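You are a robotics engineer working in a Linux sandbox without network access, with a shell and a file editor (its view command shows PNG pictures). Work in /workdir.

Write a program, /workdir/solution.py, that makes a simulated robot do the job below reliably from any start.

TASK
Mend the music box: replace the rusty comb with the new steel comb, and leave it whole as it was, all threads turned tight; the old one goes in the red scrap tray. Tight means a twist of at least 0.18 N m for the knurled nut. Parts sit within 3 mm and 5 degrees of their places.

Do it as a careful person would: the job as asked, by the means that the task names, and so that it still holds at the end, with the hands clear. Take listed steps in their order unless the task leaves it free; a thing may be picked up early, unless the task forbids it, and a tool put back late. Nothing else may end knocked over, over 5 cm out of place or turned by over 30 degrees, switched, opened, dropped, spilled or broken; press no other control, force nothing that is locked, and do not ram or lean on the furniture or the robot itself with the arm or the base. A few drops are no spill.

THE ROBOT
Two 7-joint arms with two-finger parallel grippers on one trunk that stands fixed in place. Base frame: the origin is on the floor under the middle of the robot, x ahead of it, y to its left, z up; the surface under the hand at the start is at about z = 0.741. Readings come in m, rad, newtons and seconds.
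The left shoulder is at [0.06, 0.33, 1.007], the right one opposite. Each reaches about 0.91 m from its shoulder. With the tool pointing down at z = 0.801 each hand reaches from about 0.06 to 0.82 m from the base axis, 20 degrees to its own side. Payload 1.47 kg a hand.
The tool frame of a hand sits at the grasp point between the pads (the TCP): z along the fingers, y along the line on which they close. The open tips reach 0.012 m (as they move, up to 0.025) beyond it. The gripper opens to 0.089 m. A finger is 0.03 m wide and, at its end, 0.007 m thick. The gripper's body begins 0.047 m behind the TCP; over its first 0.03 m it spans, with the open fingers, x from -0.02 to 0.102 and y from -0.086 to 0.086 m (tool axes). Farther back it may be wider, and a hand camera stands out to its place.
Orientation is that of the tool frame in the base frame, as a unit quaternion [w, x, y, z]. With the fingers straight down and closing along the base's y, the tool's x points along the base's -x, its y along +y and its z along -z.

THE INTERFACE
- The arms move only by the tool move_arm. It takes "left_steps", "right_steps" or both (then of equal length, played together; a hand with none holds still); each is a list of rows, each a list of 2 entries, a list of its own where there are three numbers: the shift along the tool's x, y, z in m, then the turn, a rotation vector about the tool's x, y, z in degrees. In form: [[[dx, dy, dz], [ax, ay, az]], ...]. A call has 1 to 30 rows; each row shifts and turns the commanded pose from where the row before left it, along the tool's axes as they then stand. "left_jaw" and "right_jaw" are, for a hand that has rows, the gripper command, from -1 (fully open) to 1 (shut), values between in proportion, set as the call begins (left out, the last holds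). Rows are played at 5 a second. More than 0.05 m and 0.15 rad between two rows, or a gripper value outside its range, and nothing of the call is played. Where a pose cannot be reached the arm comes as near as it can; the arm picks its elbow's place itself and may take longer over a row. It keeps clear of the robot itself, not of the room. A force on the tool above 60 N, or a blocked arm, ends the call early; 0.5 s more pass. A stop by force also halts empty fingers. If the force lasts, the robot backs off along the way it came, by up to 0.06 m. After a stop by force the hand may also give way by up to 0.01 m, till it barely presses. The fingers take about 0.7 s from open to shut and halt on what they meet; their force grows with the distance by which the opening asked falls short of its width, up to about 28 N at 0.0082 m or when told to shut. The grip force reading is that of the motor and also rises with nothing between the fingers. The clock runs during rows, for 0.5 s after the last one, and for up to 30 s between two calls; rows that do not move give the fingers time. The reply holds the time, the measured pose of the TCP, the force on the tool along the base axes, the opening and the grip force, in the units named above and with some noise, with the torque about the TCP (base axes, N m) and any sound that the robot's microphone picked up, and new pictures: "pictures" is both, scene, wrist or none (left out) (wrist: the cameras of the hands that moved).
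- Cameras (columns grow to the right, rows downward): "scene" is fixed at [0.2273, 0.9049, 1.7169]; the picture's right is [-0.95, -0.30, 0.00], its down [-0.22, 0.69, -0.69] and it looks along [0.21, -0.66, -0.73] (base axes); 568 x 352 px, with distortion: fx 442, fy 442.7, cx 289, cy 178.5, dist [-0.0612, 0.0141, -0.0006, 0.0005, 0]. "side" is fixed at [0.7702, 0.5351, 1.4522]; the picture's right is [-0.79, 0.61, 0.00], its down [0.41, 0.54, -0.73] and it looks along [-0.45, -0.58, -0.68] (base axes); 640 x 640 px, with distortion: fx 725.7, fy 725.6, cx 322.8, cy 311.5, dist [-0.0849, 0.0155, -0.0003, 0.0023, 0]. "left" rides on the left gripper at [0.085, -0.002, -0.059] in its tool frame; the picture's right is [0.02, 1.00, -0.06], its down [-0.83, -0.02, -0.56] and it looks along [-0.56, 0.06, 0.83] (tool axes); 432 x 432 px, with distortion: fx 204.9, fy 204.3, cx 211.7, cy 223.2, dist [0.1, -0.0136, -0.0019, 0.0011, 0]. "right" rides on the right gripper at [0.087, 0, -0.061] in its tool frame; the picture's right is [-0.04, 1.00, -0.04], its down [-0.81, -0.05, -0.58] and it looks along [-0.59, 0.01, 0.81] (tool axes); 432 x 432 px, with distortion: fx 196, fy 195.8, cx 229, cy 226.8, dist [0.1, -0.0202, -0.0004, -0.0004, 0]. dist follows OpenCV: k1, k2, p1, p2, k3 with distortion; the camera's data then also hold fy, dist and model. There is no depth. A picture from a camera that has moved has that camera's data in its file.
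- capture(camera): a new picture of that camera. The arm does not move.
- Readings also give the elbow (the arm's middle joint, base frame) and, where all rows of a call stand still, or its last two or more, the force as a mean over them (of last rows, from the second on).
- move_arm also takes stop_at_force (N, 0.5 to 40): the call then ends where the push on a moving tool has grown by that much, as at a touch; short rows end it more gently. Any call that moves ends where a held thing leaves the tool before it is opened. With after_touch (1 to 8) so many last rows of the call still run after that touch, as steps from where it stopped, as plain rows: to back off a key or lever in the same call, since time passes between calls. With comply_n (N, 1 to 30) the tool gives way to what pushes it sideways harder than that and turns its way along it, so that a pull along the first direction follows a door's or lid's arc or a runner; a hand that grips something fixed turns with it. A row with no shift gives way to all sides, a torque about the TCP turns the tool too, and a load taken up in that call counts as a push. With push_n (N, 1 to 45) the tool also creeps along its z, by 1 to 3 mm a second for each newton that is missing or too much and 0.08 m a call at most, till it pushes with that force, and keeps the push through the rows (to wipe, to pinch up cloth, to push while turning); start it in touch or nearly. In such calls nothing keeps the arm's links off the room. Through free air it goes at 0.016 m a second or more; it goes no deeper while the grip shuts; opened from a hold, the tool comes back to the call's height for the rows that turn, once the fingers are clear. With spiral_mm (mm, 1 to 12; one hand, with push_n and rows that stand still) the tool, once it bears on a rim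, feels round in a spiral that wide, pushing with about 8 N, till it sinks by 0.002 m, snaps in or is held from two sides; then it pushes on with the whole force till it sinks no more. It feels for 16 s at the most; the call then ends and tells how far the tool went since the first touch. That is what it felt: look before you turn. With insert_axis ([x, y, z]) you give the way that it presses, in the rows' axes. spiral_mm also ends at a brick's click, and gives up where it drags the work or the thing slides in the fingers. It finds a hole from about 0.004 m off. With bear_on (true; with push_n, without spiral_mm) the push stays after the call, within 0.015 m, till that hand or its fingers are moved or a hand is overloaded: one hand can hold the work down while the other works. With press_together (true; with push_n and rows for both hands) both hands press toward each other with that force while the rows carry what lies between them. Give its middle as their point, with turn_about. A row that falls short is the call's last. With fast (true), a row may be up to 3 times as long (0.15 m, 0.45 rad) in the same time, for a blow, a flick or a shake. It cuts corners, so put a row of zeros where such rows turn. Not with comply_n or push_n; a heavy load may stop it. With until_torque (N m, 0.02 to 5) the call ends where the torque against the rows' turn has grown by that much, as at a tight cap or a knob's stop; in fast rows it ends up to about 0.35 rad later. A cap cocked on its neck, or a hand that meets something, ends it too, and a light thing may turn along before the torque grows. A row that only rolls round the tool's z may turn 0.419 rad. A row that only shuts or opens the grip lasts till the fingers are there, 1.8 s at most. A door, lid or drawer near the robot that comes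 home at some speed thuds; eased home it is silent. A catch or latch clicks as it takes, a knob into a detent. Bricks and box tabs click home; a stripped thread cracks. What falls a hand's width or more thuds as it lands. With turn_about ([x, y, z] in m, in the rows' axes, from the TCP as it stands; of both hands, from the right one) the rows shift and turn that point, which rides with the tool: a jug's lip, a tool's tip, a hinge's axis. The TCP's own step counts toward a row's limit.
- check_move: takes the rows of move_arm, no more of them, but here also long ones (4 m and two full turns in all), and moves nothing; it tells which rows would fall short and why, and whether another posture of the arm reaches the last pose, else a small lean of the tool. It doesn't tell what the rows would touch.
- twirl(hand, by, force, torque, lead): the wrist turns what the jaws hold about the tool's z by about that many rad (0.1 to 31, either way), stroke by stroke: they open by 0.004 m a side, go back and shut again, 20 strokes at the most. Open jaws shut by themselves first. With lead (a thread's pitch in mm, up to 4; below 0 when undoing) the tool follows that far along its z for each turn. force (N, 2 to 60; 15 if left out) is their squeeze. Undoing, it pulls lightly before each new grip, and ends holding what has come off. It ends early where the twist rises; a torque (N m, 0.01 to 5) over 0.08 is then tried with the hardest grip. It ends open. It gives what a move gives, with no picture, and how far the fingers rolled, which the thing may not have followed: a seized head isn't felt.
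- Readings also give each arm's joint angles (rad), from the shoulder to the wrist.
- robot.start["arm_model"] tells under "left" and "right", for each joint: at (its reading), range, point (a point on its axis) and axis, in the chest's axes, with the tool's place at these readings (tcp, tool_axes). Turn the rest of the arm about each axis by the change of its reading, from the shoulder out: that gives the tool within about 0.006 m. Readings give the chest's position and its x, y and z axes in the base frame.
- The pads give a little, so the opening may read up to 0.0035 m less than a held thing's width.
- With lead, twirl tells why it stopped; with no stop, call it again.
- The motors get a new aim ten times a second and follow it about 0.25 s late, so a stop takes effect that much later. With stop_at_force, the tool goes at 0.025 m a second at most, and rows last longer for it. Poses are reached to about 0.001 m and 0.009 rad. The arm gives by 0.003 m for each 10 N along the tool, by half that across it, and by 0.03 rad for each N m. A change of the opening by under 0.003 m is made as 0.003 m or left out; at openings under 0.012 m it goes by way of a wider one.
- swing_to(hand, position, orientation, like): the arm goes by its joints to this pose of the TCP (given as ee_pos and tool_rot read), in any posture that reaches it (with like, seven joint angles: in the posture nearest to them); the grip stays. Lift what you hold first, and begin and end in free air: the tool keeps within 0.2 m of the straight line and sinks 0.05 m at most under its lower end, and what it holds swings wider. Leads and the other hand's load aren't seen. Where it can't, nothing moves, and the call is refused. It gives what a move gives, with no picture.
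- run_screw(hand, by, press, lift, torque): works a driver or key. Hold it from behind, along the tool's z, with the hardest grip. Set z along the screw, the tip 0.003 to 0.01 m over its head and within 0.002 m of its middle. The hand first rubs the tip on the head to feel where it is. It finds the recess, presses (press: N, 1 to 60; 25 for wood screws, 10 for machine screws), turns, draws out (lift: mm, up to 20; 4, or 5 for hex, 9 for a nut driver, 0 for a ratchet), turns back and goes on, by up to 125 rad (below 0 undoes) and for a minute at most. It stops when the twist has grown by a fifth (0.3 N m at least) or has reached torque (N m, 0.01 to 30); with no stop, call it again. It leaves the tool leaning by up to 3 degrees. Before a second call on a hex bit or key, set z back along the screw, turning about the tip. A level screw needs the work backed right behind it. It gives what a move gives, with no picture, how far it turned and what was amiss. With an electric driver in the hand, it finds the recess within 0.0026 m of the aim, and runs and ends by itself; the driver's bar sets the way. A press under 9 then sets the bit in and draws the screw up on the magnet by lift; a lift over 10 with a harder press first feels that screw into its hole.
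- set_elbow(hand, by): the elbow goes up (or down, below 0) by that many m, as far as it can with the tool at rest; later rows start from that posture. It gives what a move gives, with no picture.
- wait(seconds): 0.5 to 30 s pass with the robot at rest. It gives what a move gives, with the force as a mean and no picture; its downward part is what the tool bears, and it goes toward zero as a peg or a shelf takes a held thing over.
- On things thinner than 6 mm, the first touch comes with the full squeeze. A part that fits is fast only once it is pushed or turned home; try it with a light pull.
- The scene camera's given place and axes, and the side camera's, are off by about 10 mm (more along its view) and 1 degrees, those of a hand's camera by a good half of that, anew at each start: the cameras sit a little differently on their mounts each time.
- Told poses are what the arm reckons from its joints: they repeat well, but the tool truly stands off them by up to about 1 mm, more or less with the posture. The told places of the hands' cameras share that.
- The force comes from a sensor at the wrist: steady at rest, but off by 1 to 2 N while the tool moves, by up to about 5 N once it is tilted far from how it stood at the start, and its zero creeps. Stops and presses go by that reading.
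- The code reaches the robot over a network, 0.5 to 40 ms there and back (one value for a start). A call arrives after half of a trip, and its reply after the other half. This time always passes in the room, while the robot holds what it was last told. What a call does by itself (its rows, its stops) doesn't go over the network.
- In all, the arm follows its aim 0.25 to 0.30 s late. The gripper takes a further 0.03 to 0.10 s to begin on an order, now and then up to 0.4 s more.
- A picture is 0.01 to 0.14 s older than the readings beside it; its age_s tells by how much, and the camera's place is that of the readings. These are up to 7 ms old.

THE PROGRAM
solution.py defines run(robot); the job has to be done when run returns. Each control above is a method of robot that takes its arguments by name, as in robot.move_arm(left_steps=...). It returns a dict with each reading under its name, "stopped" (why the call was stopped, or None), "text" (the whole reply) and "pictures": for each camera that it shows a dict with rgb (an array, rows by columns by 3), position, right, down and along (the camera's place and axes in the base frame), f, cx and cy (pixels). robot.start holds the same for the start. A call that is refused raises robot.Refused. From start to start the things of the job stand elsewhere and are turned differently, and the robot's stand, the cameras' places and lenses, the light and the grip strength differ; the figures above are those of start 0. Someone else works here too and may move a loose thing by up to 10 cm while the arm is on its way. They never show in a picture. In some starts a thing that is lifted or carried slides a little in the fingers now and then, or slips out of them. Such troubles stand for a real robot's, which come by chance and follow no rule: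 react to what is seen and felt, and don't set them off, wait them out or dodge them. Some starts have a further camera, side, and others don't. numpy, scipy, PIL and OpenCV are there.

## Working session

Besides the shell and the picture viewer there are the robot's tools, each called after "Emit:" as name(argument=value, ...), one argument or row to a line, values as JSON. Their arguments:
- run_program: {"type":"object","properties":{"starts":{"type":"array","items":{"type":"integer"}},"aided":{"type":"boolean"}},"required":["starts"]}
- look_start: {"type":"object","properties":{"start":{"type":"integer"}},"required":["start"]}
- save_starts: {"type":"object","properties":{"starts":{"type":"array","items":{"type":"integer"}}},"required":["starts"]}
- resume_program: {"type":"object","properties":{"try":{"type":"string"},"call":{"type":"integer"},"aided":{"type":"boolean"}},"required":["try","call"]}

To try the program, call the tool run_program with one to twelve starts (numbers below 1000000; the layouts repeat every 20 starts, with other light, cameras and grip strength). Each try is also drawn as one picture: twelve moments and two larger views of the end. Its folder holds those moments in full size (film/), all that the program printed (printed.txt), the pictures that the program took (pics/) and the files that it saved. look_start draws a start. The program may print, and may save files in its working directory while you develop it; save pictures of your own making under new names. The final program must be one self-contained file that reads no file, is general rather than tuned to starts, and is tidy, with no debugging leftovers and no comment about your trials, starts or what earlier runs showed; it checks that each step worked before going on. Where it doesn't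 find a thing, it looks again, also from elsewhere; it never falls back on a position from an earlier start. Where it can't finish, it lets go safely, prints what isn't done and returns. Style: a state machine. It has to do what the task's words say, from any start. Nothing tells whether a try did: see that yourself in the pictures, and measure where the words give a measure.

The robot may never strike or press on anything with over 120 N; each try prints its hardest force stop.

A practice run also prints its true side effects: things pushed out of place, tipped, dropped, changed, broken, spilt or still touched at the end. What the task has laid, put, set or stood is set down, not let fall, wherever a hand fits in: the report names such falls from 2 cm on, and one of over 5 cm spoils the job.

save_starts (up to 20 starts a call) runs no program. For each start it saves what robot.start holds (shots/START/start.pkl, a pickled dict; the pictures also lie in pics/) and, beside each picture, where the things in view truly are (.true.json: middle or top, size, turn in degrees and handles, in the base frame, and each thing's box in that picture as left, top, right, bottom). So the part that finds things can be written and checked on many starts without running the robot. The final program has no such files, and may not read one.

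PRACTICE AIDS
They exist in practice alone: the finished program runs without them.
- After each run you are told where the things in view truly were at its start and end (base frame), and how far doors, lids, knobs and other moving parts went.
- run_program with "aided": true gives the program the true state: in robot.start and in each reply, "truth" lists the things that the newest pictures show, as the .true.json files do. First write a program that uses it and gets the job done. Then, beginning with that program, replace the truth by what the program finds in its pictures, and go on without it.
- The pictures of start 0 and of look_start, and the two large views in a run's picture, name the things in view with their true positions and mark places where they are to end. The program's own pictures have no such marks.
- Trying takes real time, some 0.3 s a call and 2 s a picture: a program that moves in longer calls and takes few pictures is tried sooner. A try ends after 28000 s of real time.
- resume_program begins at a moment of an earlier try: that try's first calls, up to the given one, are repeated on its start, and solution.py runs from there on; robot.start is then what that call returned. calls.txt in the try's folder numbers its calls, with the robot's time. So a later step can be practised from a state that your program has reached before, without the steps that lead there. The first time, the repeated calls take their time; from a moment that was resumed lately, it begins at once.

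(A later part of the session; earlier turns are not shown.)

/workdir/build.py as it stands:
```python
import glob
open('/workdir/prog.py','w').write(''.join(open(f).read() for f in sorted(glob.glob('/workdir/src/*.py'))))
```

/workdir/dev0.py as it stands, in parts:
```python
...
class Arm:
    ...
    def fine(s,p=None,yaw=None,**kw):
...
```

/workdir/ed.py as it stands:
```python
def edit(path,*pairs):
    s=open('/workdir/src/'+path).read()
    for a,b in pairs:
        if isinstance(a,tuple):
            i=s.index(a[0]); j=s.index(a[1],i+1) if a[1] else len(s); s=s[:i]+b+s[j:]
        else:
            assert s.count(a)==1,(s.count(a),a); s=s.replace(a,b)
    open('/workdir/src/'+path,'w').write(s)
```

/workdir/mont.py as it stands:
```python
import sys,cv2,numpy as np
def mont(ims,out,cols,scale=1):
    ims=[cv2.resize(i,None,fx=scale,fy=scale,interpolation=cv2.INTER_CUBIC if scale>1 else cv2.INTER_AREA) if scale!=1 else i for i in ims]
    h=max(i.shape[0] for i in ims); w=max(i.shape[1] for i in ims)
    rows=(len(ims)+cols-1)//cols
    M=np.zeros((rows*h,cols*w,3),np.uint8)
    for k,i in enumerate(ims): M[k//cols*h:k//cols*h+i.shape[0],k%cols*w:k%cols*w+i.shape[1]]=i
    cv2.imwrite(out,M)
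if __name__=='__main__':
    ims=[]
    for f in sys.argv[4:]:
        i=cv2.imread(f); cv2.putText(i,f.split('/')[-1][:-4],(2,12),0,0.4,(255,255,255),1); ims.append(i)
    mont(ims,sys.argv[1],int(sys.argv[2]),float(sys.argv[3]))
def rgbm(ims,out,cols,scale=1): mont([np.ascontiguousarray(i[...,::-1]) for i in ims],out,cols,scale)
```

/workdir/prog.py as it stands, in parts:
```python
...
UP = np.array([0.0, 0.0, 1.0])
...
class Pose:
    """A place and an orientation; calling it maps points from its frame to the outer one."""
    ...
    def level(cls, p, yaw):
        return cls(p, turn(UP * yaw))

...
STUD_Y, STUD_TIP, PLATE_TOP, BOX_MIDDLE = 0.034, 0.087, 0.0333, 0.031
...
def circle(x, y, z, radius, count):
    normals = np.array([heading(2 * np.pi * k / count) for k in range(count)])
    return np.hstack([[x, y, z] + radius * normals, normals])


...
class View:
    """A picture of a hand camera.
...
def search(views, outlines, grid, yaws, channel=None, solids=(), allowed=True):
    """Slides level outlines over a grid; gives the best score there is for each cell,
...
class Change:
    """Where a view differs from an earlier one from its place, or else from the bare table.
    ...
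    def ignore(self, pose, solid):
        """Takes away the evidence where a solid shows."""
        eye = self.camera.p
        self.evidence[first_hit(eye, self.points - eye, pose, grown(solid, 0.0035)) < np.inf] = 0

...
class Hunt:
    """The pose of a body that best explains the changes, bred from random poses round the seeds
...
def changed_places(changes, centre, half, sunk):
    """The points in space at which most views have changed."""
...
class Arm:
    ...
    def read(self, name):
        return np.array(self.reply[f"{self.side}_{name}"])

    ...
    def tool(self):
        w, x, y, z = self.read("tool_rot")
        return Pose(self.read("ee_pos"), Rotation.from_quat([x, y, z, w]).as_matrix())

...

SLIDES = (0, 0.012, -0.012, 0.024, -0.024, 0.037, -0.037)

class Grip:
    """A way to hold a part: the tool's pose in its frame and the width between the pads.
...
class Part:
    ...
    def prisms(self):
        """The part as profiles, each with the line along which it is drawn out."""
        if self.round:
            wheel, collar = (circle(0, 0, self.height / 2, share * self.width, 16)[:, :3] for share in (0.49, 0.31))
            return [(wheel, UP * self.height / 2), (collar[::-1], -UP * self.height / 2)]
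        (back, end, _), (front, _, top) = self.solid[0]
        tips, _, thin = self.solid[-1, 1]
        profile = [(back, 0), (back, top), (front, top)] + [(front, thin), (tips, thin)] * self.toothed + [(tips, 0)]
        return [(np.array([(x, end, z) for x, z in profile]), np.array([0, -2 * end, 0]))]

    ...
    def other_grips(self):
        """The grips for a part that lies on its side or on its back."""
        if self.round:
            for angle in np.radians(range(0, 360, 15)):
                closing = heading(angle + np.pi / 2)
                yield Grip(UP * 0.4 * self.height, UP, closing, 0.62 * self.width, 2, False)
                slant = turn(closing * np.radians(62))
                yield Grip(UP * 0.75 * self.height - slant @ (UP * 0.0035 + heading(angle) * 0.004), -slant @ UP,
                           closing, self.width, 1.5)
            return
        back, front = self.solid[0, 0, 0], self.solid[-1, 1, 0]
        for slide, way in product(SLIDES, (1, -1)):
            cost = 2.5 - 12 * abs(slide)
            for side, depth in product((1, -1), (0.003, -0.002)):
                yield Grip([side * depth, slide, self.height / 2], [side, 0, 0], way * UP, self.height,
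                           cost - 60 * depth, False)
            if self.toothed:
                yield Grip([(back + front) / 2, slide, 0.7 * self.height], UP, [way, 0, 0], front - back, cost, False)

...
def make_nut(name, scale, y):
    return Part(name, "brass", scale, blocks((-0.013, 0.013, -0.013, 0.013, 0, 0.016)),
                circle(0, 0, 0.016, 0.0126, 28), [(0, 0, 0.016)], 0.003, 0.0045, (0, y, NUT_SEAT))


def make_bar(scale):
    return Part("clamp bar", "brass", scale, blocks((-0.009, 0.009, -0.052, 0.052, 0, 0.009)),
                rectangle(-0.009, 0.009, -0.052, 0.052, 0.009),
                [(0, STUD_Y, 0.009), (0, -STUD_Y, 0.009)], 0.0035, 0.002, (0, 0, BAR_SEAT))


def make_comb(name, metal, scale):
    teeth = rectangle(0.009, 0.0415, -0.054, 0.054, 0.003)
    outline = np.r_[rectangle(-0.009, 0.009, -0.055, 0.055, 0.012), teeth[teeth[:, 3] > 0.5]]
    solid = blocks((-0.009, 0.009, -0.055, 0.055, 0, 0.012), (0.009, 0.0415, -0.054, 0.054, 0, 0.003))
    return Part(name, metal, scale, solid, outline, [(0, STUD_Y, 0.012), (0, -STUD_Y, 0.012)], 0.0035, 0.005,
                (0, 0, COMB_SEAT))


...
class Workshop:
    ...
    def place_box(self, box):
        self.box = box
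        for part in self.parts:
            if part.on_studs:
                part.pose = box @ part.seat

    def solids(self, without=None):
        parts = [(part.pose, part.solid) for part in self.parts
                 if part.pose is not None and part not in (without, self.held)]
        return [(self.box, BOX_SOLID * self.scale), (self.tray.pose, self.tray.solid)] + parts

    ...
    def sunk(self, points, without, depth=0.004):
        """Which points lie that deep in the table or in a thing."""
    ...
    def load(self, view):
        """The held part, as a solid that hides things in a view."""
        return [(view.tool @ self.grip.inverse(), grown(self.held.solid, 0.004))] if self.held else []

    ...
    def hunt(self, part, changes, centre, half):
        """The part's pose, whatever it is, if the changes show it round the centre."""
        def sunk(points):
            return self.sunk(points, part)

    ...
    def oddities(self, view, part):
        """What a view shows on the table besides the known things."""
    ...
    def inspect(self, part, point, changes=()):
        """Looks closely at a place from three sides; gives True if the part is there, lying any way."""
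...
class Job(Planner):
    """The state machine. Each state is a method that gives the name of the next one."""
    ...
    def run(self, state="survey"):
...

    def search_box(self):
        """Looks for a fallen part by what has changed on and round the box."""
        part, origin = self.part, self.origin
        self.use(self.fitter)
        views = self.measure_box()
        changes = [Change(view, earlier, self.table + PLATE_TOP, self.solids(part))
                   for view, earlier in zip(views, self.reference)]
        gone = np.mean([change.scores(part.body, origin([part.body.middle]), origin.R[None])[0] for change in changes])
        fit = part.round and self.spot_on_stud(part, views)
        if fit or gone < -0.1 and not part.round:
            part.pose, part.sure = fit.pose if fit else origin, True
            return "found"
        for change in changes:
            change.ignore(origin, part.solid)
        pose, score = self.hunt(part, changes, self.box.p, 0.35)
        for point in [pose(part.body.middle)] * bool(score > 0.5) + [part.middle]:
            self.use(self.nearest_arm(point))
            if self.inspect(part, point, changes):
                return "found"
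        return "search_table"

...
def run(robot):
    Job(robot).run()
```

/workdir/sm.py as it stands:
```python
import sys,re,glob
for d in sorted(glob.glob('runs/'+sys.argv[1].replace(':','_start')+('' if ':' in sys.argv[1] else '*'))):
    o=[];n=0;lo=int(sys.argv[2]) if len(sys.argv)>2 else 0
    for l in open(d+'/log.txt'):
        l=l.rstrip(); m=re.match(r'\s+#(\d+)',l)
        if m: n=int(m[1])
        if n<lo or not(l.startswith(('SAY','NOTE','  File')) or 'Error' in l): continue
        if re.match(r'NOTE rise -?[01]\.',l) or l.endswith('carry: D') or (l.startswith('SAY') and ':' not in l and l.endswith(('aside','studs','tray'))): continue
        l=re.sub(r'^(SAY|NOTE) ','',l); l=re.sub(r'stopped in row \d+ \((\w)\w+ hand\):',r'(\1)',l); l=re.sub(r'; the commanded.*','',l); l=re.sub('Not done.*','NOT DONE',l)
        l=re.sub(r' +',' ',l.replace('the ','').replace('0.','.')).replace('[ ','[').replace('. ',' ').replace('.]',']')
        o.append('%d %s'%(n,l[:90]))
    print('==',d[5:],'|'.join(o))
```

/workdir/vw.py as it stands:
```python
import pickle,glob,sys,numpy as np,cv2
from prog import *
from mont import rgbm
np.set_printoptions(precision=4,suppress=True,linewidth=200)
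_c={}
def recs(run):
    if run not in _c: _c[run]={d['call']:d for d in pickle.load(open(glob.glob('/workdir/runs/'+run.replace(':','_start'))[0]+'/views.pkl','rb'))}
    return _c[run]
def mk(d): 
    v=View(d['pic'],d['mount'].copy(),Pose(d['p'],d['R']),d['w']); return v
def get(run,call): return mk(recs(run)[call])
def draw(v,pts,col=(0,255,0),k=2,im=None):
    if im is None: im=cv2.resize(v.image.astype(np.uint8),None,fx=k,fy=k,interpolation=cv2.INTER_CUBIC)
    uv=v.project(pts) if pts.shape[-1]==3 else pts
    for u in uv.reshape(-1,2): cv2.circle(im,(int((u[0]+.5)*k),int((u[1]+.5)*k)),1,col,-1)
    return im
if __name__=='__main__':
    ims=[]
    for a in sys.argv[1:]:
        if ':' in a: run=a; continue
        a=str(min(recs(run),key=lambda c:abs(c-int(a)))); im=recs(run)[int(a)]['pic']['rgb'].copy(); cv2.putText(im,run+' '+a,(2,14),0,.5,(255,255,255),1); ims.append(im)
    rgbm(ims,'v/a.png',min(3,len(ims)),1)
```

```bash
cd /workdir && python3 - <<'E'
import re,glob
for d in sorted(glob.glob('runs/023_start*')):
    L=open(d+'/log.txt').read().split('\n')
    for i,l in enumerate(L):
        if l.startswith('STATE lift') and re.search(r'grip \[\s*-?0\.\s+-?0\.\s+-1\d',l):
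            print(d[5:],l[:140])
            for k in L[i-2:i]+L[i+1:i+2]: print('    ',re.sub(r' T \[[^\]]*\]','',k)[:170])
            print('    ',[x for x in L[:i] if 'calib' in x][-1][:70])
        if l.startswith('STATE hand_over'): print(d[5:],l[:60])
E
```

```text
023_start1 STATE lift call 189 t 730.9 [([0.386, 0.244, 0.75], -169.0, 0), ([0.234, -0.036, 0.75], 5.0, 180)] grip [  0.    0.  -18.3]
        #188 729.4 move_ l n12 {'stop_at_force': 5} p [0.2345, -0.0357, 0.7771] F [0.1, 0.5, 1.3] w 0.0297 j [ 1.8  0.2 -0.6 -0.9]  
        #189 730.9 move_ l n4 {'left_jaw': 1.0} p [0.2345, -0.0358, 0.7775] F [-0.04, 0.3, 2.26] w 0.0159 j [ 1.8  0.2 -0.6 -0.9]  
        #190 732.5 move_ l n5 {'stop_at_force': 12} p [0.2344, -0.0357, 0.7886] F [0.1, 0.4, 1.0] w 0.0159 j [ 1.8  0.2 -0.6 -0.9]  
           calib [0.3269 0.0106 0.7421] -16.33 s 1.0055 e 0.86 h 0.00 [ 0.0
023_start1 STATE hand_over call 190 t 732.5 [([0.386, 0.244, 0.75], -16
023_start13 STATE lift call 99 t 353.2 [([0.325, 0.246, 0.739], 166.0, 180), ([0.461, 0.099, 0.813], -7.0, 0)] grip [  0.    0.  -18.3]
        #98 352.3 move_ l n12 {'stop_at_force': 5} p [0.3244, 0.2457, 0.7663] F [-0.2, -0.4, -0.2] w 0.03 j [ 1.  -0.2 -0.8 -0.9]  
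        #99 353.2 move_ l n4 {'left_jaw': 1.0} p [0.3248, 0.2457, 0.768] F [-0.75, 0.48, 2.42] w 0.0161 j [ 1.  -0.2 -0.8 -0.9] stopped in row 1 (left hand): the force on the 
        #100 354.8 move_ l n5 {'stop_at_force': 12} p [0.324, 0.2463, 0.7782] F [-0.3, -0.1, -0.2] w 0.0233 j [ 0.9 -0.3 -0.7 -0.8]  ['stops so far: 1, the hardest at 60 N']
           calib [0.4757 0.1293 0.7315] -27.13 s 1.0019 e 0.83 h 0.00 [ 0.0
023_start13 STATE hand_over call 100 t 354.8 [([0.325, 0.246, 0.739], 16
023_start13 STATE lift call 140 t 464.8 [([0.327, 0.246, 0.739], 166.0, 180), ([0.461, 0.099, 0.813], -7.0, 0)] grip [  0.    0.  -18.3]
        #139 463.0 move_ l n12 {'stop_at_force': 5} p [0.3254, 0.2462, 0.7652] F [0.0, -0.1, 0.2] w 0.03 j [ 2.4  0.3 -1.9 -1.6]  ['stops so far: 1, the hardest at 60 N']
        #140 464.8 move_ l n4 {'left_jaw': 1.0} p [0.3265, 0.2462, 0.7672] F [-1.16, 0.29, 5.22] w 0.0156 j [ 2.4  0.3 -2.  -1.6]  ['stops so far: 1, the hardest at 60 N']
        #141 466.4 move_ l n5 {'stop_at_force': 12} p [0.3252, 0.2458, 0.7773] F [-0.1, -0.2, -0.5] w 0.0156 j [ 2.5  0.4 -2.  -1.6]  ['stops so far: 1, the hardest at 60 N']
           calib [0.4756 0.1291 0.7315] -27.01 s 1.0019 e 0.79 h 0.00 [ 0.0
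023_start13 STATE hand_over call 141 t 466.4 [([0.325, 0.245, 0.75], 166
023_start13 STATE lift call 314 t 1072.4 [([0.446, -0.115, 0.739], 65.0, 0), ([0.44, 0.061, 0.775], 124.0, 180)] grip [  0.    0.  -18.3]
        #313 1070.6 move_ l n12 {'stop_at_force': 5} p [0.4389, 0.0608, 0.8007] F [-0.3, -0.3, -0.1] w 0.03 j [ 2.5 -1.4 -1.5 -0.7]  ['stops so far: 1, the hardest at 60 N']
        #314 1072.4 move_ l n4 {'left_jaw': 1.0} p [0.4388, 0.0603, 0.803] F [-0.73, 0.28, 3.46] w 0.0156 j [ 2.5 -1.4 -1.5 -0.7]  ['stops so far: 1, the hardest at 60 N']
        #315 1075.8 move_ l n14 {'stop_at_force': 12} p [0.439, 0.0612, 0.8426] F [-0.3, -0.2, -0.9] w 0.0156 j [ 2.5 -1.4 -1.4 -0.7]  ['stops so far: 1, the hardest at 60 N']
           calib [0.4755 0.1292 0.7315] -26.97 s 1.0019 e 0.78 h 0.00 [ 0.0
023_start13 STATE hand_over call 315 t 1075.8 [([0.446, -0.115, 0.739], 
023_start2 STATE lift call 146 t 513.8 [([0.445, -0.032, 0.755], -137.0, 180), ([0.538, -0.046, 0.825], -60.0, 0)] grip [  0.    0.  -18.7]
        #145 512.2 move_ l n12 {'stop_at_force': 5} p [0.4441, -0.0319, 0.7809] F [0.4, -0.4, 0.4] w 0.0296 j [ 0.7  0.5  0.  -1.4]  
        #146 513.8 move_ l n4 {'left_jaw': 1.0} p [0.4452, -0.0327, 0.7831] F [0.51, -0.49, 3.42] w 0.0156 j [ 0.7  0.5  0.  -1.4]  
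        #147 515.4 move_ l n5 {'stop_at_force': 12} p [0.4442, -0.0321, 0.7934] F [0.4, -0.4, -0.2] w 0.0156 j [ 0.7  0.4  0.  -1.4]  
           calib [ 0.5224 -0.0184  0.748 ] 30.40 s 0.9401 e 0.83 h 0.00 [-0
023_start2 STATE hand_over call 147 t 515.4 [([0.444, -0.032, 0.765], -
023_start2 STATE lift call 248 t 948.9 [([0.461, -0.265, 0.755], -61.0, 0), ([0.39, -0.056, 0.755], -75.0, 180)] grip [  0.    0.  -18.7]
        #247 947.2 move_ l n12 {'stop_at_force': 5} p [0.3903, -0.0554, 0.7813] F [0.0, -0.6, 0.8] w 0.0296 j [ 0.6  0.4  0.3 -0.8]  
        #248 948.9 move_ l n4 {'left_jaw': 1.0} p [0.3903, -0.0558, 0.7828] F [-0.32, -0.42, 2.73] w 0.0151 j [ 0.6  0.4  0.3 -0.8]  
        #249 950.5 move_ l n5 {'stop_at_force': 12} p [0.3904, -0.0559, 0.7934] F [0.0, -0.4, 0.2] w 0.0151 j [ 0.6  0.4  0.3 -0.8]  
           calib [ 0.522  -0.0193  0.748 ] 29.36 s 0.9401 e 0.84 h 0.00 [ 0
023_start2 STATE hand_over call 249 t 950.5 [([0.461, -0.265, 0.755], -
023_start3 STATE lift call 288 t 1066.5 [([0.475, 0.274, 0.753], -172.0, 0), ([0.341, 0.002, 0.753], -88.0, 180)] grip [  0.    0.  -17.8]
        #287 1064.9 move_ l n12 {'stop_at_force': 5} p [0.3422, 0.003, 0.7798] F [-0.2, 0.2, -0.2] w 0.0315 j [ 1.5  0.3 -0.7 -1.3]  
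        #288 1066.5 move_ l n4 {'left_jaw': 1.0} p [0.3422, 0.0026, 0.7807] F [-0.49, -0.05, 1.62] w 0.0171 j [ 1.5  0.3 -0.7 -1.3]  
        #289 1068.1 move_ l n5 {'stop_at_force': 12} p [0.3417, 0.0032, 0.7918] F [-0.2, 0.1, -1.1] w 0.0171 j [ 1.6  0.2 -0.7 -1.2]  
           calib [0.4519 0.0331 0.7444] 2.22 s 1.0805 e 0.78 h 0.00 [ 0.000
023_start3 STATE hand_over call 289 t 1068.1 [([0.475, 0.274, 0.753], -
```

```bash
cd /workdir && python3 sm.py 016 | cut -c1-900; cat t12.py; sed -n 1,40p cases.py
```

```text
== 016_start10 343 The music box is mended.
== 016_start15 368 The music box is mended.
== 016_start16 27 rise -3.7|187 grasp: steel comb isn't between fingers|360 The music box is mended.
== 016_start17 27 rise -8.4|103 unscrew: right nut didn't come off|119 hunt 6 [.5094 -.033 .8275] box [ -36 85] tilt 0 c .00 e .08|125 hunt 12 [.509 -.0328 .827 ] box [- -36 85] tilt 0 c .00 e .07|127 hunt 1 [.3827 -.0113 .819 ] box [-128 -42 77] tilt 90 c 1.21 e .12|129 hunt 1 [.405 -.13 .8601] box [-81 -153 118] tilt 109 c 1.13 e .07|131 hunt 1 [.3239 -.0001 .7984] box [-188 -44 56] tilt 131 c 1.32 e .12|133 hunt 1 [.6141 .1332 .7635] box [67 149 21] tilt 129 c 1.14 e .11|151 hunt 1 [.3781 -.1575 .8197] box [-102 -185 77] tilt 60 c .60 e .20|153 hunt 1 [.723 -.1244 .8151] box [228 -79 73] tilt 123 c 1.28 e .16|159 hunt 6 [.7698 -.0228 .7887] box [252 3 47] tilt 168 c 1.20 e .07|159 right nut can't be reached|159 NOT DONE
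== 016_start22 125 unscrew: right nut didn't come off|141 hunt 6 [.5366 -.0463 .8248] box [-1 -31 77] tilt 13 c .00 e .18|147 hunt 12 [.5367 -.0467 .8247] box [-1 -32 77] tilt 14 c .00 e .17|168 lift: right nut sticks|184 hunt 6 [.5285 -.0452 .8244] box [-1 -31 77] tilt 17 c .02 e .14|190 hunt 12 [.5306 -.0456 .8241] box [1 -32 76] tilt 0 c .01 e .13|487 The music box is mended.
== 016_start23 27 rise -4.7|121 carry: (l) held thing left tool|136 hunt 6 [.3038 .0742 .7486] box [-147 44 4] tilt 180 c .68 e .44|142 hunt 12 [.3039 .0731 .7501] box [-147 43 5] tilt 178 c .75 e .42|314 locate: left nut isn't where it was|378 locate: right nut isn't where it was|384 hunt 1 [.2186 .0486 .8063] box [-233 21 61] tilt 127 c .60 e .25|422 The music box is mended.
== 016_start4 26 rise -4.3|258 carry: (l) held thing left tool|273 hunt 6 [.3154 .2237 .7401] box [57 185 3] tilt 180 c .09 e .30|279 hunt 12 [.3143 .2238 .7399] box [56 185 3] tilt 180 c .63 e .38|289 lift: (l) held thing left tool|304 hunt 6 [.3154 .2223 .7398] box [56 184 3] tilt 180 c .11 e .30|310 hunt 12 [.3151 .2226 .7398] box [56 184 3] tilt 0 c .63 e .39|371 grope True 1|436 The music box is mended.
== 016_start5 28 rise -6.5|371 The music box is mended.
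from vw import *
import time
C=pickle.load(open('cases.pkl','rb'))
import os
WANT=dict(enumerate([180,180,0,21,180,180,180,0,0,20,None,None,0,0,0,180,180,None,180,14,0,180,0,90,None,None,0,0,90,0,55,36,180,180,0,21,90,180,180,0,122,0,90,180,90,23,0]))
def parts(s): return {p.name:p for p in [make_nut('left nut',s,STUD_Y),make_nut('right nut',s,-STUD_Y),make_bar(s),make_comb('rusty comb','rust',s),make_comb('steel comb','steel',s)]}
def one(k):
    c=C[k]; box=Pose.level(*c['box'][:2]); s=c['box'][2]; P=parts(s); names=list(P); part=P[c['name']]; i=names.index(c['name'])
    standing=[(box,BOX_SOLID*s)]+[(box@P[n].seat,P[n].solid) for n in names[i+1:4]]
    if i<4: unknown=[(box@part.seat,grown(part.solid,0.002))]
    else:
        g=[r for r in recs('012:%d'%c['start']).values() if r['held']=='steel comb'][0]
        unknown=[(Pose(np.r_[g['p'][:2],box.p[2]],g['R']@DOWN),blocks((-.065,.065,-.05,.05,0,.015)))]
    t=time.time()
    ch=[Change(mk(a),mk(dict(b,mount=a['mount'])),box.p[2]+0.03,standing,unknown) for a,b in zip(c['views'][1:],c['prev'][1:])]
    def sunk(p): return (p[...,2]<box.p[2]-0.002)|(gap(box,grown(BOX_SOLID[:2]*s,-0.004),p)==0)
    seeds=changed_places(ch,box.p,0.35,sunk); t1=time.time()
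    h=Hunt(part.body,ch,seeds,[],sunk); pickle.dump((box.inverse()@h.pose).__dict__,open(f"v/pose{k}.pkl","wb"))
    mid=h.pose(part.body.middle)
    key={'clamp bar':'brass clamp bar','left nut':'knurled nut','right nut':'knurled nut'}.get(c['name'],c['name'])
    T=[x for x in c['views'][0]['truth'] or [] if x['name']==key]; T=min(T,key=lambda x:norm(x['centre']-mid)) if T else None
    want=WANT.get(k); tl=np.degrees(h.pose.tilt)
    if 'bar' in c['name']: tl=min(tl,180-tl)
    if os.environ.get('Q'):
        print('%d:%s%.2f'%(k,'none/' if want is None else '' if abs(tl-want)<6 else 'BAD%.0f/'%tl,h.edges),end=' ',flush=True)
    else: print(k,c['name'][:7],'%.0f+%.0fs'%(t1-t,time.time()-t1),len(seeds),(box.inside(mid)*1e3).round(),'tilt %.0f c %.2f e %.2f'%(np.degrees(h.pose.tilt),h.cover,h.edges),T and (((mid-T['centre'])*1e3).round().tolist(),T['tilt']),flush=True)
    ims=[]
    for x in (2,4):
        v=mk(c['views'][x]); r=part.body.ridges; pts=h.pose(r[:,0]+part.body.middle); vis=(((r[:,2:]@h.pose.R.T)*(v.camera().p-pts)[:,None]).sum(-1)>0).any(1)
        im=draw(v,pts[vis]); im=cv2.getRectSubPix(im,(230,230),tuple(map(float,np.clip(v.project(mid)*2,0,860)))); cv2.putText(im,str(k),(2,14),0,.5,(255,255,255),1); ims.append(im)
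    return ims
if __name__=='__main__':
    from multiprocessing import Pool
    ks=list(map(int,sys.argv[1:])) or range(len(C))
    with Pool(2) as p: R=p.map(one,ks,1)
    pickle.dump(dict(zip(ks,R)),open('v/ims.pkl','wb'))
    rgbm(sum(R,[]),'v/a.png',6,1)
import pickle,glob,re,numpy as np,cv2
def load():
    cases=[]
    for s in (1,2,3,4,5,8,9,13,14,17):
        d=f'runs/012_start{s}'
        R=pickle.load(open(d+'/views.pkl','rb'))
        L=open(d+'/log.txt').read().split('\n'); n=0; trips=[]; drop=None
        for l in L:
            m=re.match(r'\s+#(\d+)',l)
            if m: n=int(m.group(1))
            if l.startswith('NOTE drop'): drop=(l[10:l.index(' [')],eval(l[l.index('['):l.index(']')+1]),n)
            if l.strip().startswith('calib'):
                m=re.match(r'\s+calib \[([^\]]*)\] (\S+) s (\S+) e (\S+)',l)
                box=(np.array(m[1].split(),float),np.radians(float(m[2])),float(m[3]))
                vs=[r for r in R if r['call']<=n][-6:]
                if float(m[4])<0.55: continue
                if trips and trips[-1][0]['call']==vs[0]['call']: trips.pop()
                trips.append(vs)
                if drop: cases.append(dict(start=s,name=drop[0],at=drop[1],call=drop[2],views=vs,prev=trips[-2],first=trips[0],box=box)); drop=None
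    return cases
if __name__=='__main__':
    c=load(); pickle.dump(c,open('cases.pkl','wb')); print(len(c))
    from mont import rgbm
    for name,f in (('clamp bar','a'),('comb','b')):
        ims=[]
        for k,x in enumerate(c):
            if name in x['name']:
                im=x['views'][2]['pic']['rgb'][20:300,70:370].copy(); cv2.putText(im,'%d s%d'%(k,x['start']),(2,14),0,.5,(255,255,255),1); ims.append(im)
        rgbm(ims,f'v/{f}.png',5,1)
```

```bash
cd /workdir && grep -A6 "^STATE drag" runs/023_start2/log.txt runs/023_start13/log.txt -h | grep -E "STATE drag|push_n|stop_at" | sed -E 's/ T \[[^]]*\]//; s/ j \[[^]]*\]//; s/\[.stops so.*//; s/  +/ /g' | cut -c1-190 | head -44; cat t17.py
```

```text
STATE drag call 95 t 368.9 [([0.478, -0.001, 0.85], 23.0, 1), ([0.538, -0.046, 0.825], -60.0, 0)] grip [ 0. 0. 29.2]
 #98 391.1 move_ l n26 {'stop_at_force': 2} p [0.4504, -0.0123, 0.7866] F [0.6, -0.4, 1.1] w 0.0 stopped in row 25 (left hand): the force on the tool changed by as much as was asked; the com
 #99 392.2 move_ l n3 {'push_n': 5} p [0.4511, -0.0126, 0.7866] F [-0.53, 0.48, 4.61] w 0.0 
 #100 394.8 move_ l n10 {'push_n': 5, 'stop_at_force': 10} p [0.4381, -0.0258, 0.7867] F [1.3, 1.2, 5.5] w 0.0 
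STATE drag call 376 t 1287.9 [([0.535, -0.012, 0.803], -61.0, 0)] grip [-0.1 0.2 29.6]
 #378 1304.0 move_ l n26 {'stop_at_force': 2} p [0.5339, -0.0854, 0.8179] F [0.2, -0.7, 0.4] w 0.0 
STATE drag call 400 t 1350.2 [([0.535, -0.012, 0.803], -61.0, 0)] grip [-0.1 0.2 29.6]
 #402 1363.9 move_ l n26 {'stop_at_force': 2} p [0.56, -0.075, 0.8345] F [0.4, -0.6, 1.0] w 0.0 stopped in row 14 (left hand): the force on the tool changed by as much as was asked; the comm
 #403 1365.0 move_ l n3 {'push_n': 5} p [0.5601, -0.0754, 0.8344] F [-0.85, 0.28, 3.85] w 0.0 
 #404 1366.9 move_ l n15 {'push_n': 5, 'stop_at_force': 10} p [0.552, -0.078, 0.8343] F [-0.2, -1.0, 1.8] w 0.0 stopped in row 7 (left hand): the force on the tool changed by as much as was 
STATE drag call 430 t 1433.0 [([0.535, -0.012, 0.803], -61.0, 0)] grip [-0.1 0.2 29.6]
 #432 1448.1 move_ l n26 {'stop_at_force': 2} p [0.5605, -0.0741, 0.8344] F [0.4, -0.5, 0.7] w 0.0 stopped in row 15 (left hand): the force on the tool changed by as much as was asked; the c
 #433 1449.2 move_ l n3 {'push_n': 5} p [0.5604, -0.0744, 0.8343] F [-0.15, 0.43, 4.32] w 0.0 
 #434 1452.8 move_ l n15 {'push_n': 5, 'stop_at_force': 10} p [0.5315, -0.0838, 0.8222] F [1.0, -0.8, 0.6] w 0.0 
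STATE drag call 460 t 1520.3 [([0.535, -0.012, 0.803], -61.0, 0)] grip [-0.1 0.2 29.6]
 #462 1535.9 move_ l n26 {'stop_at_force': 2} p [0.56, -0.0757, 0.8344] F [-0.1, -0.6, 1.2] w 0.0 stopped in row 15 (left hand): the force on the tool changed by as much as was asked; the co
 #463 1537.0 move_ l n3 {'push_n': 5} p [0.56, -0.0758, 0.8343] F [-0.03, -1.05, 3.22] w 0.0 
 #464 1540.6 move_ l n15 {'push_n': 5, 'stop_at_force': 10} p [0.5463, -0.1021, 0.8297] F [0.0, -0.8, 0.5] w 0.0 
STATE drag call 490 t 1608.6 [([0.535, -0.012, 0.803], -61.0, 0)] grip [-0.1 0.2 29.6]
 #492 1623.7 move_ l n26 {'stop_at_force': 2} p [0.5607, -0.0772, 0.8342] F [-0.1, -0.6, 1.2] w 0.0 stopped in row 14 (left hand): the force on the tool changed by as much as was asked; the 
 #493 1624.9 move_ l n3 {'push_n': 5} p [0.5607, -0.0774, 0.8342] F [-0.94, 0.31, 4.07] w 0.0 
 #494 1628.4 move_ l n15 {'push_n': 5, 'stop_at_force': 10} p [0.5319, -0.0862, 0.8239] F [0.3, -0.8, 0.5] w 0.0 
STATE drag call 520 t 1696.2 [([0.535, -0.012, 0.803], -61.0, 0)] grip [-0.1 0.2 29.6]
 #522 1712.1 move_ l n26 {'stop_at_force': 2} p [0.5607, -0.0776, 0.8341] F [0.1, -0.8, 1.2] w 0.0 stopped in row 15 (left hand): the force on the tool changed by as much as was asked; the c
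 #523 1713.2 move_ l n3 {'push_n': 5} p [0.5608, -0.0778, 0.8341] F [-0.9, 0.3, 4.03] w 0.0 
 #524 1716.8 move_ l n15 {'push_n': 5, 'stop_at_force': 10} p [0.532, -0.0866, 0.8224] F [0.2, -1.0, 0.6] w 0.0 
STATE drag call 550 t 1784.0 [([0.535, -0.012, 0.803], -61.0, 0)] grip [-0.1 0.2 29.6]
 #552 1799.8 move_ l n26 {'stop_at_force': 2} p [0.5598, -0.0782, 0.8341] F [0.3, -0.5, 1.3] w 0.0 stopped in row 15 (left hand): the force on the tool changed by as much as was asked; the c
 #553 1800.9 move_ l n3 {'push_n': 5} p [0.5599, -0.0785, 0.8341] F [-0.62, 0.36, 3.9] w 0.0 
 #554 1804.5 move_ l n15 {'push_n': 5, 'stop_at_force': 10} p [0.532, -0.0877, 0.821] F [0.5, -0.8, 0.7] w 0.0 
STATE drag call 580 t 1872.3 [([0.535, -0.012, 0.803], -61.0, 0)] grip [-0.1 0.2 29.6]
 #582 1890.7 move_ l n26 {'stop_at_force': 2} p [0.5612, -0.0788, 0.8339] F [0.3, -0.9, 1.1] w 0.0 stopped in row 19 (left hand): the force on the tool changed by as much as was asked; the c
 #583 1891.9 move_ l n3 {'push_n': 5} p [0.5616, -0.0791, 0.8339] F [-0.77, 0.17, 3.86] w 0.0 
 #584 1895.4 move_ l n15 {'push_n': 5, 'stop_at_force': 10} p [0.5493, -0.1034, 0.8347] F [2.1, 0.9, 5.0] w 0.0 
STATE drag call 223 t 812.1 [([0.446, -0.115, 0.739], 65.0, 0), ([0.449, 0.069, 0.775], 125.0, 180)] grip [ 0. 0. 29.2]
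 #225 829.1 move_ l n26 {'stop_at_force': 2} p [0.4475, 0.0645, 0.8078] F [-0.3, -0.2, 0.3] w 0.0 stopped in row 26 (left hand): the force on the tool changed by as much as was asked; the co
 #226 830.3 move_ l n3 {'push_n': 5} p [0.4475, 0.0643, 0.8078] F [-1.88, 1.07, 5.83] w 0.0 
 #227 831.6 move_ l n10 {'push_n': 5, 'stop_at_force': 10} p [0.4435, 0.0638, 0.8079] F [0.0, -0.2, 0.1] w 0.0 stopped in row 4 (left hand): the force on the tool changed by as much as was a
STATE drag call 249 t 881.0 [([0.446, -0.115, 0.739], 65.0, 0), ([0.447, 0.068, 0.775], 125.0, 180)] grip [ 0. 0. 29.2]
 #251 899.5 move_ l n26 {'stop_at_force': 2} p [0.4402, 0.0639, 0.8077] F [-0.3, -0.3, 0.1] w 0.0 stopped in row 25 (left hand): the force on the tool changed by as much as was asked; the co
 #252 900.7 move_ l n3 {'push_n': 5} p [0.441, 0.0633, 0.8079] F [-1.46, 0.79, 5.44] w 0.0 
 #253 901.8 move_ l n10 {'push_n': 5, 'stop_at_force': 10} p [0.4393, 0.0621, 0.8077] F [-0.6, -0.2, 0.1] w 0.0 stopped in row 3 (left hand): the force on the tool changed by as much as was 
STATE drag call 279 t 964.1 [([0.446, -0.115, 0.739], 65.0, 0), ([0.447, 0.067, 0.775], 125.0, 180)] grip [ 0. 0. 29.2]
 #282 987.9 move_ l n26 {'stop_at_force': 2} p [0.4497, 0.0578, 0.8078] F [-0.1, -0.2, -0.1] w 0.0 stopped in row 26 (left hand): the force on the tool changed by as much as was asked; the c
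from mock import *
from t12 import C,WANT
def setup(k):
    c=C[k]; j=job_for('012_start%d.0'%c['start']); names=[p.name for p in j.parts]; i=names.index(c['name'])
    for p in j.parts[:min(i,4)]: p.pose=None; p.on_studs=False
    p=j.parts[i]; d=pickle.load(open(f'v/pose{k}.pkl','rb')); p.pose=j.box@Pose(d['p'],d['R']); p.on_studs=False; p.fallen=True
    if p.pose.tilt>np.pi/2 and i==2: p.pose=p.pose@Pose(UP*p.height,turn([0,np.pi,0]))
    sinking = p.points()[:, 2].min() - j.table
    if sinking < 0.003: p.pose = p.pose.shifted(-UP * sinking)
    j.steps=j.steps[i:]
    return j,p
def plan(j,p):
    t=time.time(); o=''
    try:
        pl=j.choose_grip(p.pose)
        if pl is None:
            j.arm=j.nearest_arm(p.middle); aim,shift=j.drag_plan(); o='DRAG %s '%(shift@j.box.R*1e3).round()[:2]; p.pose=p.pose.shifted(shift); pl=j.choose_grip(p.pose)
        if pl:
            arm,g,w=pl; aim=arm.aim_at(p.pose@g.pose); o+='%s c%.2f w%.0f lean%.0f room%.0f'%(arm.side[0],g.cost,g.width*1e3,np.degrees(norm(aim[4:])),1e3*j.clearance(p.pose@g.pose,hand_solid(w),j.obstacles(p)))
            j.arm=arm; put(arm,aim,g.width); j.held=p; j.grip=g.pose; j.choice=g
            if not g.upright:
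                pose,g2=j.meeting(j.other(arm)); a1=arm.aim_at(pose@g.pose); a2=j.other(arm).aim_at(pose@g2.pose)
                o+=' MEET c%.2f leans %.0f %.0f tw %.1f %.1f'%(g2.cost,np.degrees(norm(a1[4:])),np.degrees(norm(a2[4:])),arm.twist(a1),j.other(arm).twist(a2))
            else:
                goal=j.parking_pose(); o+=' park %.0f'%(norm(goal.p-p.pose.p)*100)
    except GiveUp as e: o+=' GIVEUP '+str(e)
    return o+' %.0fs'%(time.time()-t)
if __name__=='__main__':
  for k in list(map(int,sys.argv[1:])) or range(len(C)):
    if WANT[k] is None: continue
    j,p=setup(k)
    print(k,p.name[:7],(j.box.inside(p.middle)*1e3).round().astype(int),'t%.0f'%np.degrees(p.pose.tilt),plan(j,p),flush=True)
```

```bash
cd /workdir && python3 sm.py 023:2 340 | cut -c1-700; python3 vw.py 023:2 362 366 370 372 374 376; cat t19.py
```

```text
== 023_start2 350 drop rusty comb [4 -48]|370 hunt6 [28 -55 47] t23 c.42 e.35 off 57 t0|376 hunt12 [0 -51 58] t157 c.02 e.31 off 53 t0|376 drag|378 drag: rusty comb had to be slid clear|394 hunt6 [28 -55 46] t24 c.42 e.35 off 57 t0|400 hunt12 [28 -55 47] t23 c.22 e.37 off 57 t0|400 drag|404 drag: rusty comb had to be slid clear|424 hunt6 [28 -55 47] t21 c.43 e.33 off 57 t0|430 hunt12 [28 -55 47] t22 c.21 e.37 off 57 t0|430 drag|434 drag: rusty comb had to be slid clear|454 hunt6 [28 -55 47] t22 c.45 e.34 off 57 t0|460 hunt12 [28 -55 47] t22 c.22 e.38 off 57 t0|460 drag|464 drag: rusty comb had to be slid clear|484 hunt6 [28 -58 46] t22 c.46 e.36 off 60 t0|490 hunt12 [28 -58 46] t22 c.23 e.38
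from vw import *
View.__setstate__=lambda v,d: v.__dict__.update(d,image=d['image'].astype(np.float32))
for run in sys.argv[1:]:
    sv=pickle.load(open('runs/'+run.replace(':','_start')+'/saves.pkl','rb')); J={}
    for k,(name,blob) in sv.items():
        if name!='locate': continue
        j=Job.__new__(Job); j.__dict__.update(pickle.loads(blob)); J.setdefault(8-len(j.steps),j)
    o=[]
    for k in range(7):
        j=J[k]; p=j.part; r=[]
        for other in (k-1,k+1):
            if other<0: continue
            ch=[Change(a,b,j.table+PLATE_TOP,j.solids(p),[]) for a,b in zip(J[other].reference,j.reference)]
            r.append('%.2f'%(4*np.mean([c.scores(p.body,p.middle[None],p.pose.R[None])[0] for c in ch])/norm(p.body.facets[:,1]).sum()))
        o.append(p.name.split()[1]+' '+'/'.join(r))
    print(run,' '.join(o).replace('0.','.'),flush=True)
```

View /workdir/v/a.png

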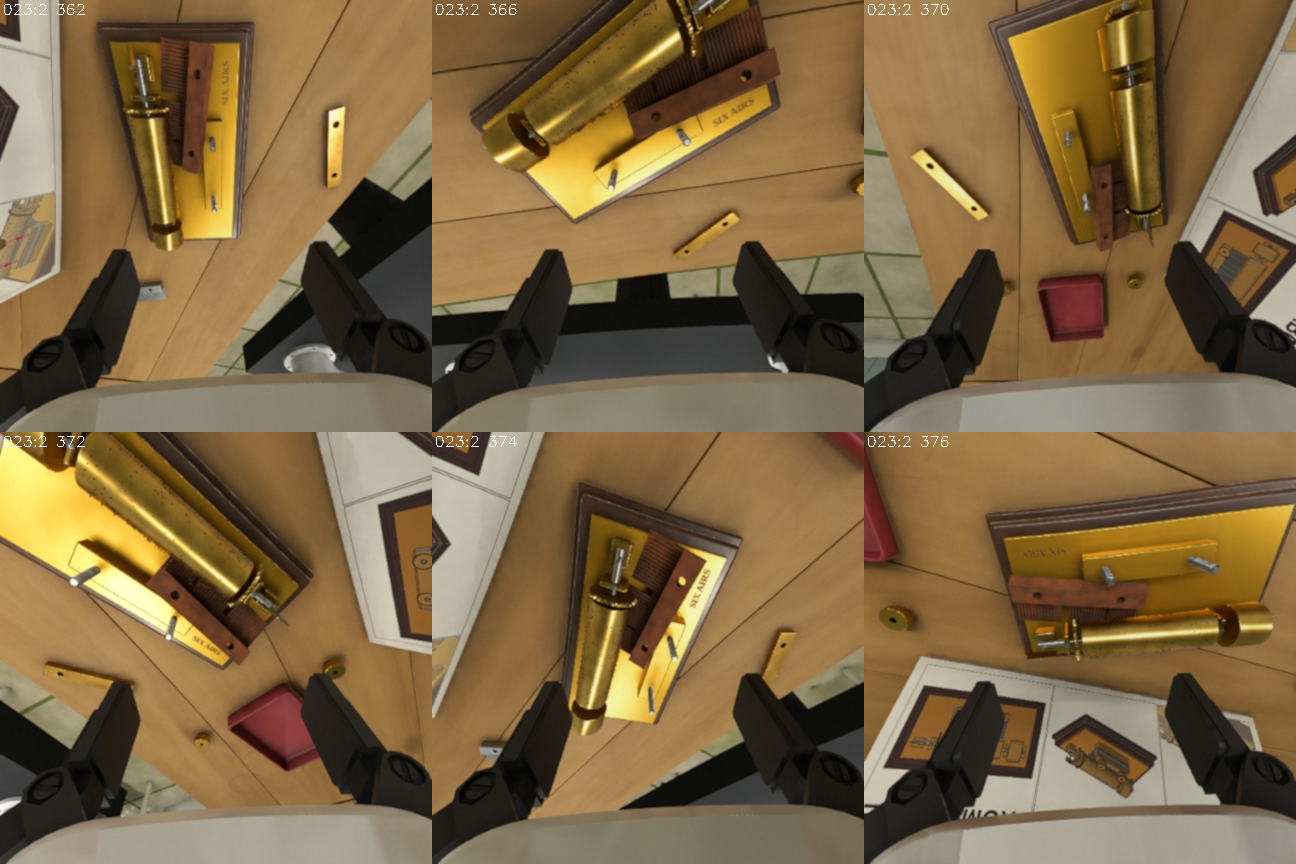

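```bash
cd /workdir
cat > insp.py <<'E'
"""collect the inspect() situations of logged runs -> insp.pkl"""
from vw import *
import re
View.__setstate__=lambda v,d: v.__dict__.update(d,image=d['image'].astype(np.float32))
def collect(run):
    d='runs/'+run.replace(':','_start'); n=0; out=[]; st=None
    for l in open(d+'/log.txt'):
        m=re.match(r'\s+#(\d+)',l)
        if m: n=int(m[1])
        m=re.match(r'STATE (\w+) call (\d+)',l)
        if m: st=(m[1],int(m[2]))
        m=re.match(r'\s+calib \[([^\]]*)\] (\S+) s',l)
        if m: box=(np.array(m[1].split(),float),np.radians(float(m[2])))
        m=re.match(r'NOTE hunt(\d+) (.*)',l)
        if m:
            if st[0]=='search_box' and m[1]=='6': trip=n
            elif m[1]!='1': out.append(dict(run=run,save=st[1],trip=trip if m[1]=='12' else None,call=n,box=box,old=m[2]))
    return out
def job_of(c):
    sv=pickle.load(open('runs/'+c['run'].replace(':','_start')+'/saves.pkl','rb'))
    j=Job.__new__(Job); j.__dict__.update(pickle.loads(sv[c['save']][1])); del sv
    s=j.scale
    for p,q in zip(j.parts,[make_nut('left nut',s,STUD_Y),make_nut('right nut',s,-STUD_Y),make_bar(s),make_comb('rusty comb','rust',s),make_comb('steel comb','steel',s)]): p.body,p.grips=q.body,q.grips
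    if 'box' in c: j.place_box(Pose.level(*c['box']))
    return j
def views_of(c):
    R=recs(c['run']); last=lambda n,k:[mk(R[x]) for x in sorted(x for x in R if x<=n)[-k:]]
    return last(c['call'],3), last(c['trip'],6) if c['trip'] else []
if __name__=='__main__':
    C=sum([collect('023:%d'%s) for s in (1,2,3,8,13,17)],[]); pickle.dump(C,open('insp.pkl','wb'))
    print(len(C)); print('; '.join('%d %s@%d %s'%(k,c['run'][4:],c['call'],re.sub(r' +',' ',c['old']).replace('0.','.')) for k,c in enumerate(C)))
E
python3 insp.py
```

```text
66
0 1@82 [ 7 161 7] t0 c.58 e.14 off 1 t0; 1 1@165 [-76 -72 8] t180 c.70 e.18 off 1 t180; 2 1@260 [-21 94 39] t180 c.39 e.44 off 1 t0; 3 1@324 [ 14 -159 25] t20 c.60 e.34 off 1 t20; 4 1@402 [-129 19 5] t0 c.98 e.58 off 1 t0; 5 1@481 [ 37 -158 23] t159 c.55 e.33 off 1 t159; 6 1@595 [ -5 172 65] t180 c.40 e-.05 off 418 t0; 7 1@605 [ -8 182 21] t180 c1.20 e-.05 off 425 t0; 8 1@626 [133 -94 9] t154 c1.26 e.00 off 156 t0; 9 1@659 [ 94 -171 31] t180 c.49 e-.02 off 74 t0; 10 1@669 [ 81 -177 21] t180 c1.31 e-.05 off 62 t0; 11 1@677 [144 -83 25] t180 c1.28 e-.03 off 172 t0; 12 1@698 [ 374 -346 6] t180 c1.16 e-.01 off 326 t0; 13 1@731 [ 375 -349 7] t180 c.55 e-.01 off 328 t0; 14 1@741 [ 374 -344 6] t180 c1.13 e.00 off 325 t0; 15 1@774 [ 375 -345 6] t180 c.55 e-.00 off 326 t0; 16 1@782 [ 379 -361 7] t180 c1.13 e-.00 off 335 t0; 17 1@816 [ 373 -341 6] t180 c.56 e-.00 off 324 t0; 18 1@824 [ 376 -352 7] t180 c1.15 e-.01 off 330 t0; 19 1@856 [ 375 -344 7] t180 c.54 e-.00 off 326 t0; 20 1@864 [ 378 -358 6] t180 c1.15 e-.00 off 334 t0; 21 1@896 [ 375 -346 6] t180 c.56 e-.00 off 326 t0; 22 1@914 [ 292 -180 18] t180 c1.20 e-.05 off 232 t0; 23 2@95 [-55 36 7] t180 c.59 e.24 off 98 t1; 24 2@122 [-74 27 7] t180 c.77 e.26 off 0 t180; 25 2@244 [-133 33 7] t180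 c.66 e.25 off 1 t180; 26 2@321 [-152 -2 2] t180 c.96 e.44 off 174 t0; 27 2@376 [ 0 -51 58] t157 c.02 e.31 off 53 t0; 28 2@400 [ 28 -55 47] t23 c.22 e.37 off 57 t0; 29 2@430 [ 28 -55 47] t22 c.21 e.37 off 57 t0; 30 2@460 [ 28 -55 47] t22 c.22 e.38 off 57 t0; 31 2@490 [ 28 -58 46] t22 c.23 e.38 off 60 t0; 32 2@520 [ 28 -58 46] t22 c.23 e.37 off 60 t0; 33 2@550 [ 27 -59 46] t22 c.22 e.38 off 61 t0; 34 2@580 [ 28 -59 46] t22 c.22 e.37 off 61 t0; 35 2@610 [ 13 -81 47] t22 c.36 e.36 off 82 t0; 36 2@704 [ -3 163 19] t16 c.89 e.44 off 233 t0; 37 2@806 [-113 -49 2] t180 c.92 e.43 off 2 t180; 38 2@890 [-15 93 35] t180 c.27 e.03 off 300 t0; 39 2@896 [-17 88 38] t104 c.12 e.08 off 296 t0; 40 2@904 [ -64 -113 6] t180 c1.28 e-.06 off 144 t0; 41 2@937 [-15 93 35] t180 c.30 e.03 off 300 t0; 42 2@946 [ -86 -158 110] t90 c.08 e.03 off 158 t90; 43 3@90 [30 -3 68] t180 c.33 e.17 off 1 t180; 44 3@117 [29 21 67] t180 c.34 e.16 off 2 t180; 45 3@147 [24 42 68] t180 c.17 e.17 off 1 t180; 46 3@179 [31 99 46] t0 c.21 e.11 off 1 t0; 47 3@264 [-112 -26 9] t180 c.64 e.19 off 150 t1; 48 3@356 [ 1 192 3] t0 c.97 e.45 off 2 t0; 49 3@409 [ 3 -35 68] t22 c-.02 e.33 off 34 t23; 50 3@436 [ -2 -69 68] t21 c.02 e.33 off 33 t23; 51 3@466 [ 30 -75 53] t24 c.27 e.35 off 3 t22; 52 3@496 [ 17 -108 53] t21 c.46 e.41 off 2 t20; 53 3@583 [-132 12 3] t165 c1.15 e.47 off 2 t164; 54 8@100 [-79 -18 11] t46 c.60 e.18 off 1 t49; 55 8@215 [ 1 -17 84] t0 c.01 e.11 off 2 t0; 56 8@221 [ 1 -17 84] t0 c.00 e.11 off 2 t0; 57 8@235 [ 56 168 59] t133 c.62 e.02 off 195 t0; 58 13@75 [-188 35 8] t180 c.70 e.17 off 1 t180; 59 13@134 [-187 36 8] t180 c.70 e.17 off 0 t180; 60 13@223 [ 4 -66 43] t180 c.20 e.13 off 1 t180; 61 13@249 [ 2 -68 44] t180 c.19 e.14 off 1 t180; 62 13@279 [ 3 -69 44] t180 c.20 e.13 off 1 t180; 63 13@310 [ -2 -77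 43] t180 c.19 e.15 off 1 t180; 64 13@384 [-104 3 3] t180 c1.12 e.52 off 1 t0; 65 17@83 [35 21 48] t90 c-.10 e.06 off 77 t0
```

```bash
cd /workdir && python3 - <<'E'
from ed import edit
edit('d_world.py',
('''            wheel, collar = (circle(0, 0, self.height / 2, share * self.width, 16)[:, :3] for share in (0.49, 0.31))
            return [(wheel, UP * self.height / 2), (collar[::-1], -UP * self.height / 2)]''',
'''            neck = COLLAR * self.height
            wheel, collar = (circle(0, 0, neck, share * self.width, 16)[:, :3] for share in (0.49, 0.31))
            return [(wheel, UP * (self.height - neck)), (collar[::-1], -UP * neck)]'''),
('SLIDES = (0,','COLLAR = 0.32\nSLIDES = (0,'),
('yield Grip(UP * 0.4 * self.height, UP, closing','yield Grip(UP * (COLLAR * self.height - 0.0015), UP, closing'))
E
python3 build.py; cat > t20.py <<'E'
from insp import *
import prog,os
C=pickle.load(open('insp.pkl','rb'))
def setup(k):
    c=C[k]; j=job_of(c); part=j.part; close,trip=views_of(c)
    changes=[Change(v,e,j.table+PLATE_TOP,j.solids(part)) for v,e in zip(trip,j.reference)]
    for ch in changes: ch.ignore(j.origin,part.solid)
    centre=np.mean([v.tool.p for v in close],0)*[1,1,0]+UP*j.table
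    import vw; vw._c.clear()
    return j,part,close,changes,centre
if __name__=='__main__':
  for k in (0,1,23,25,47,54,58,60):
    j,part,close,changes,centre=setup(k); odd=[j.oddities(v,part) for v in close]; o=str(k)
    for col in (.25,.32,.4,.5):
        prog.COLLAR=col; b=make_nut('n',j.scale,0).body; sunk=lambda p:j.sunk(p,part)
        h=Hunt(b,odd,changed_places(odd+changes,centre,.04,sunk),[],sunk); o+=' | %.2f t%.0f c%.2f e%.3f'%(col,np.degrees(h.pose.tilt),h.cover,h.edges)
    print(o,flush=True)
E
python3 t20.py 2>&1 | grep -v Warn
```

```text
0 | 0.25 t0 c0.76 e0.212 | 0.32 t0 c0.76 e0.214 | 0.40 t0 c0.74 e0.220 | 0.50 t180 c1.02 e0.122
1 | 0.25 t180 c0.87 e0.225 | 0.32 t180 c0.87 e0.234 | 0.40 t180 c0.90 e0.229 | 0.50 t180 c0.91 e0.186
23 | 0.25 t180 c0.43 e0.219 | 0.32 t180 c0.47 e0.211 | 0.40 t180 c0.44 e0.218 | 0.50 t180 c0.45 e0.257
25 | 0.25 t180 c0.89 e0.238 | 0.32 t180 c0.92 e0.251 | 0.40 t180 c0.91 e0.251 | 0.50 t180 c0.84 e0.309
47 | 0.25 t180 c0.73 e0.218 | 0.32 t180 c0.75 e0.232 | 0.40 t180 c0.77 e0.249 | 0.50 t180 c0.80 e0.203
54 | 0.25 t43 c0.49 e0.208 | 0.32 t45 c0.49 e0.210 | 0.40 t50 c0.56 e0.213 | 0.50 t46 c0.56 e0.191
58 | 0.25 t180 c0.83 e0.225 | 0.32 t180 c0.82 e0.246 | 0.40 t180 c0.88 e0.262 | 0.50 t180 c0.89 e0.225
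60 | 0.25 t180 c0.00 e0.175 | 0.32 t180 c0.00 e0.178 | 0.40 t180 c0.00 e0.174 | 0.50 t180 c0.00 e0.142
```

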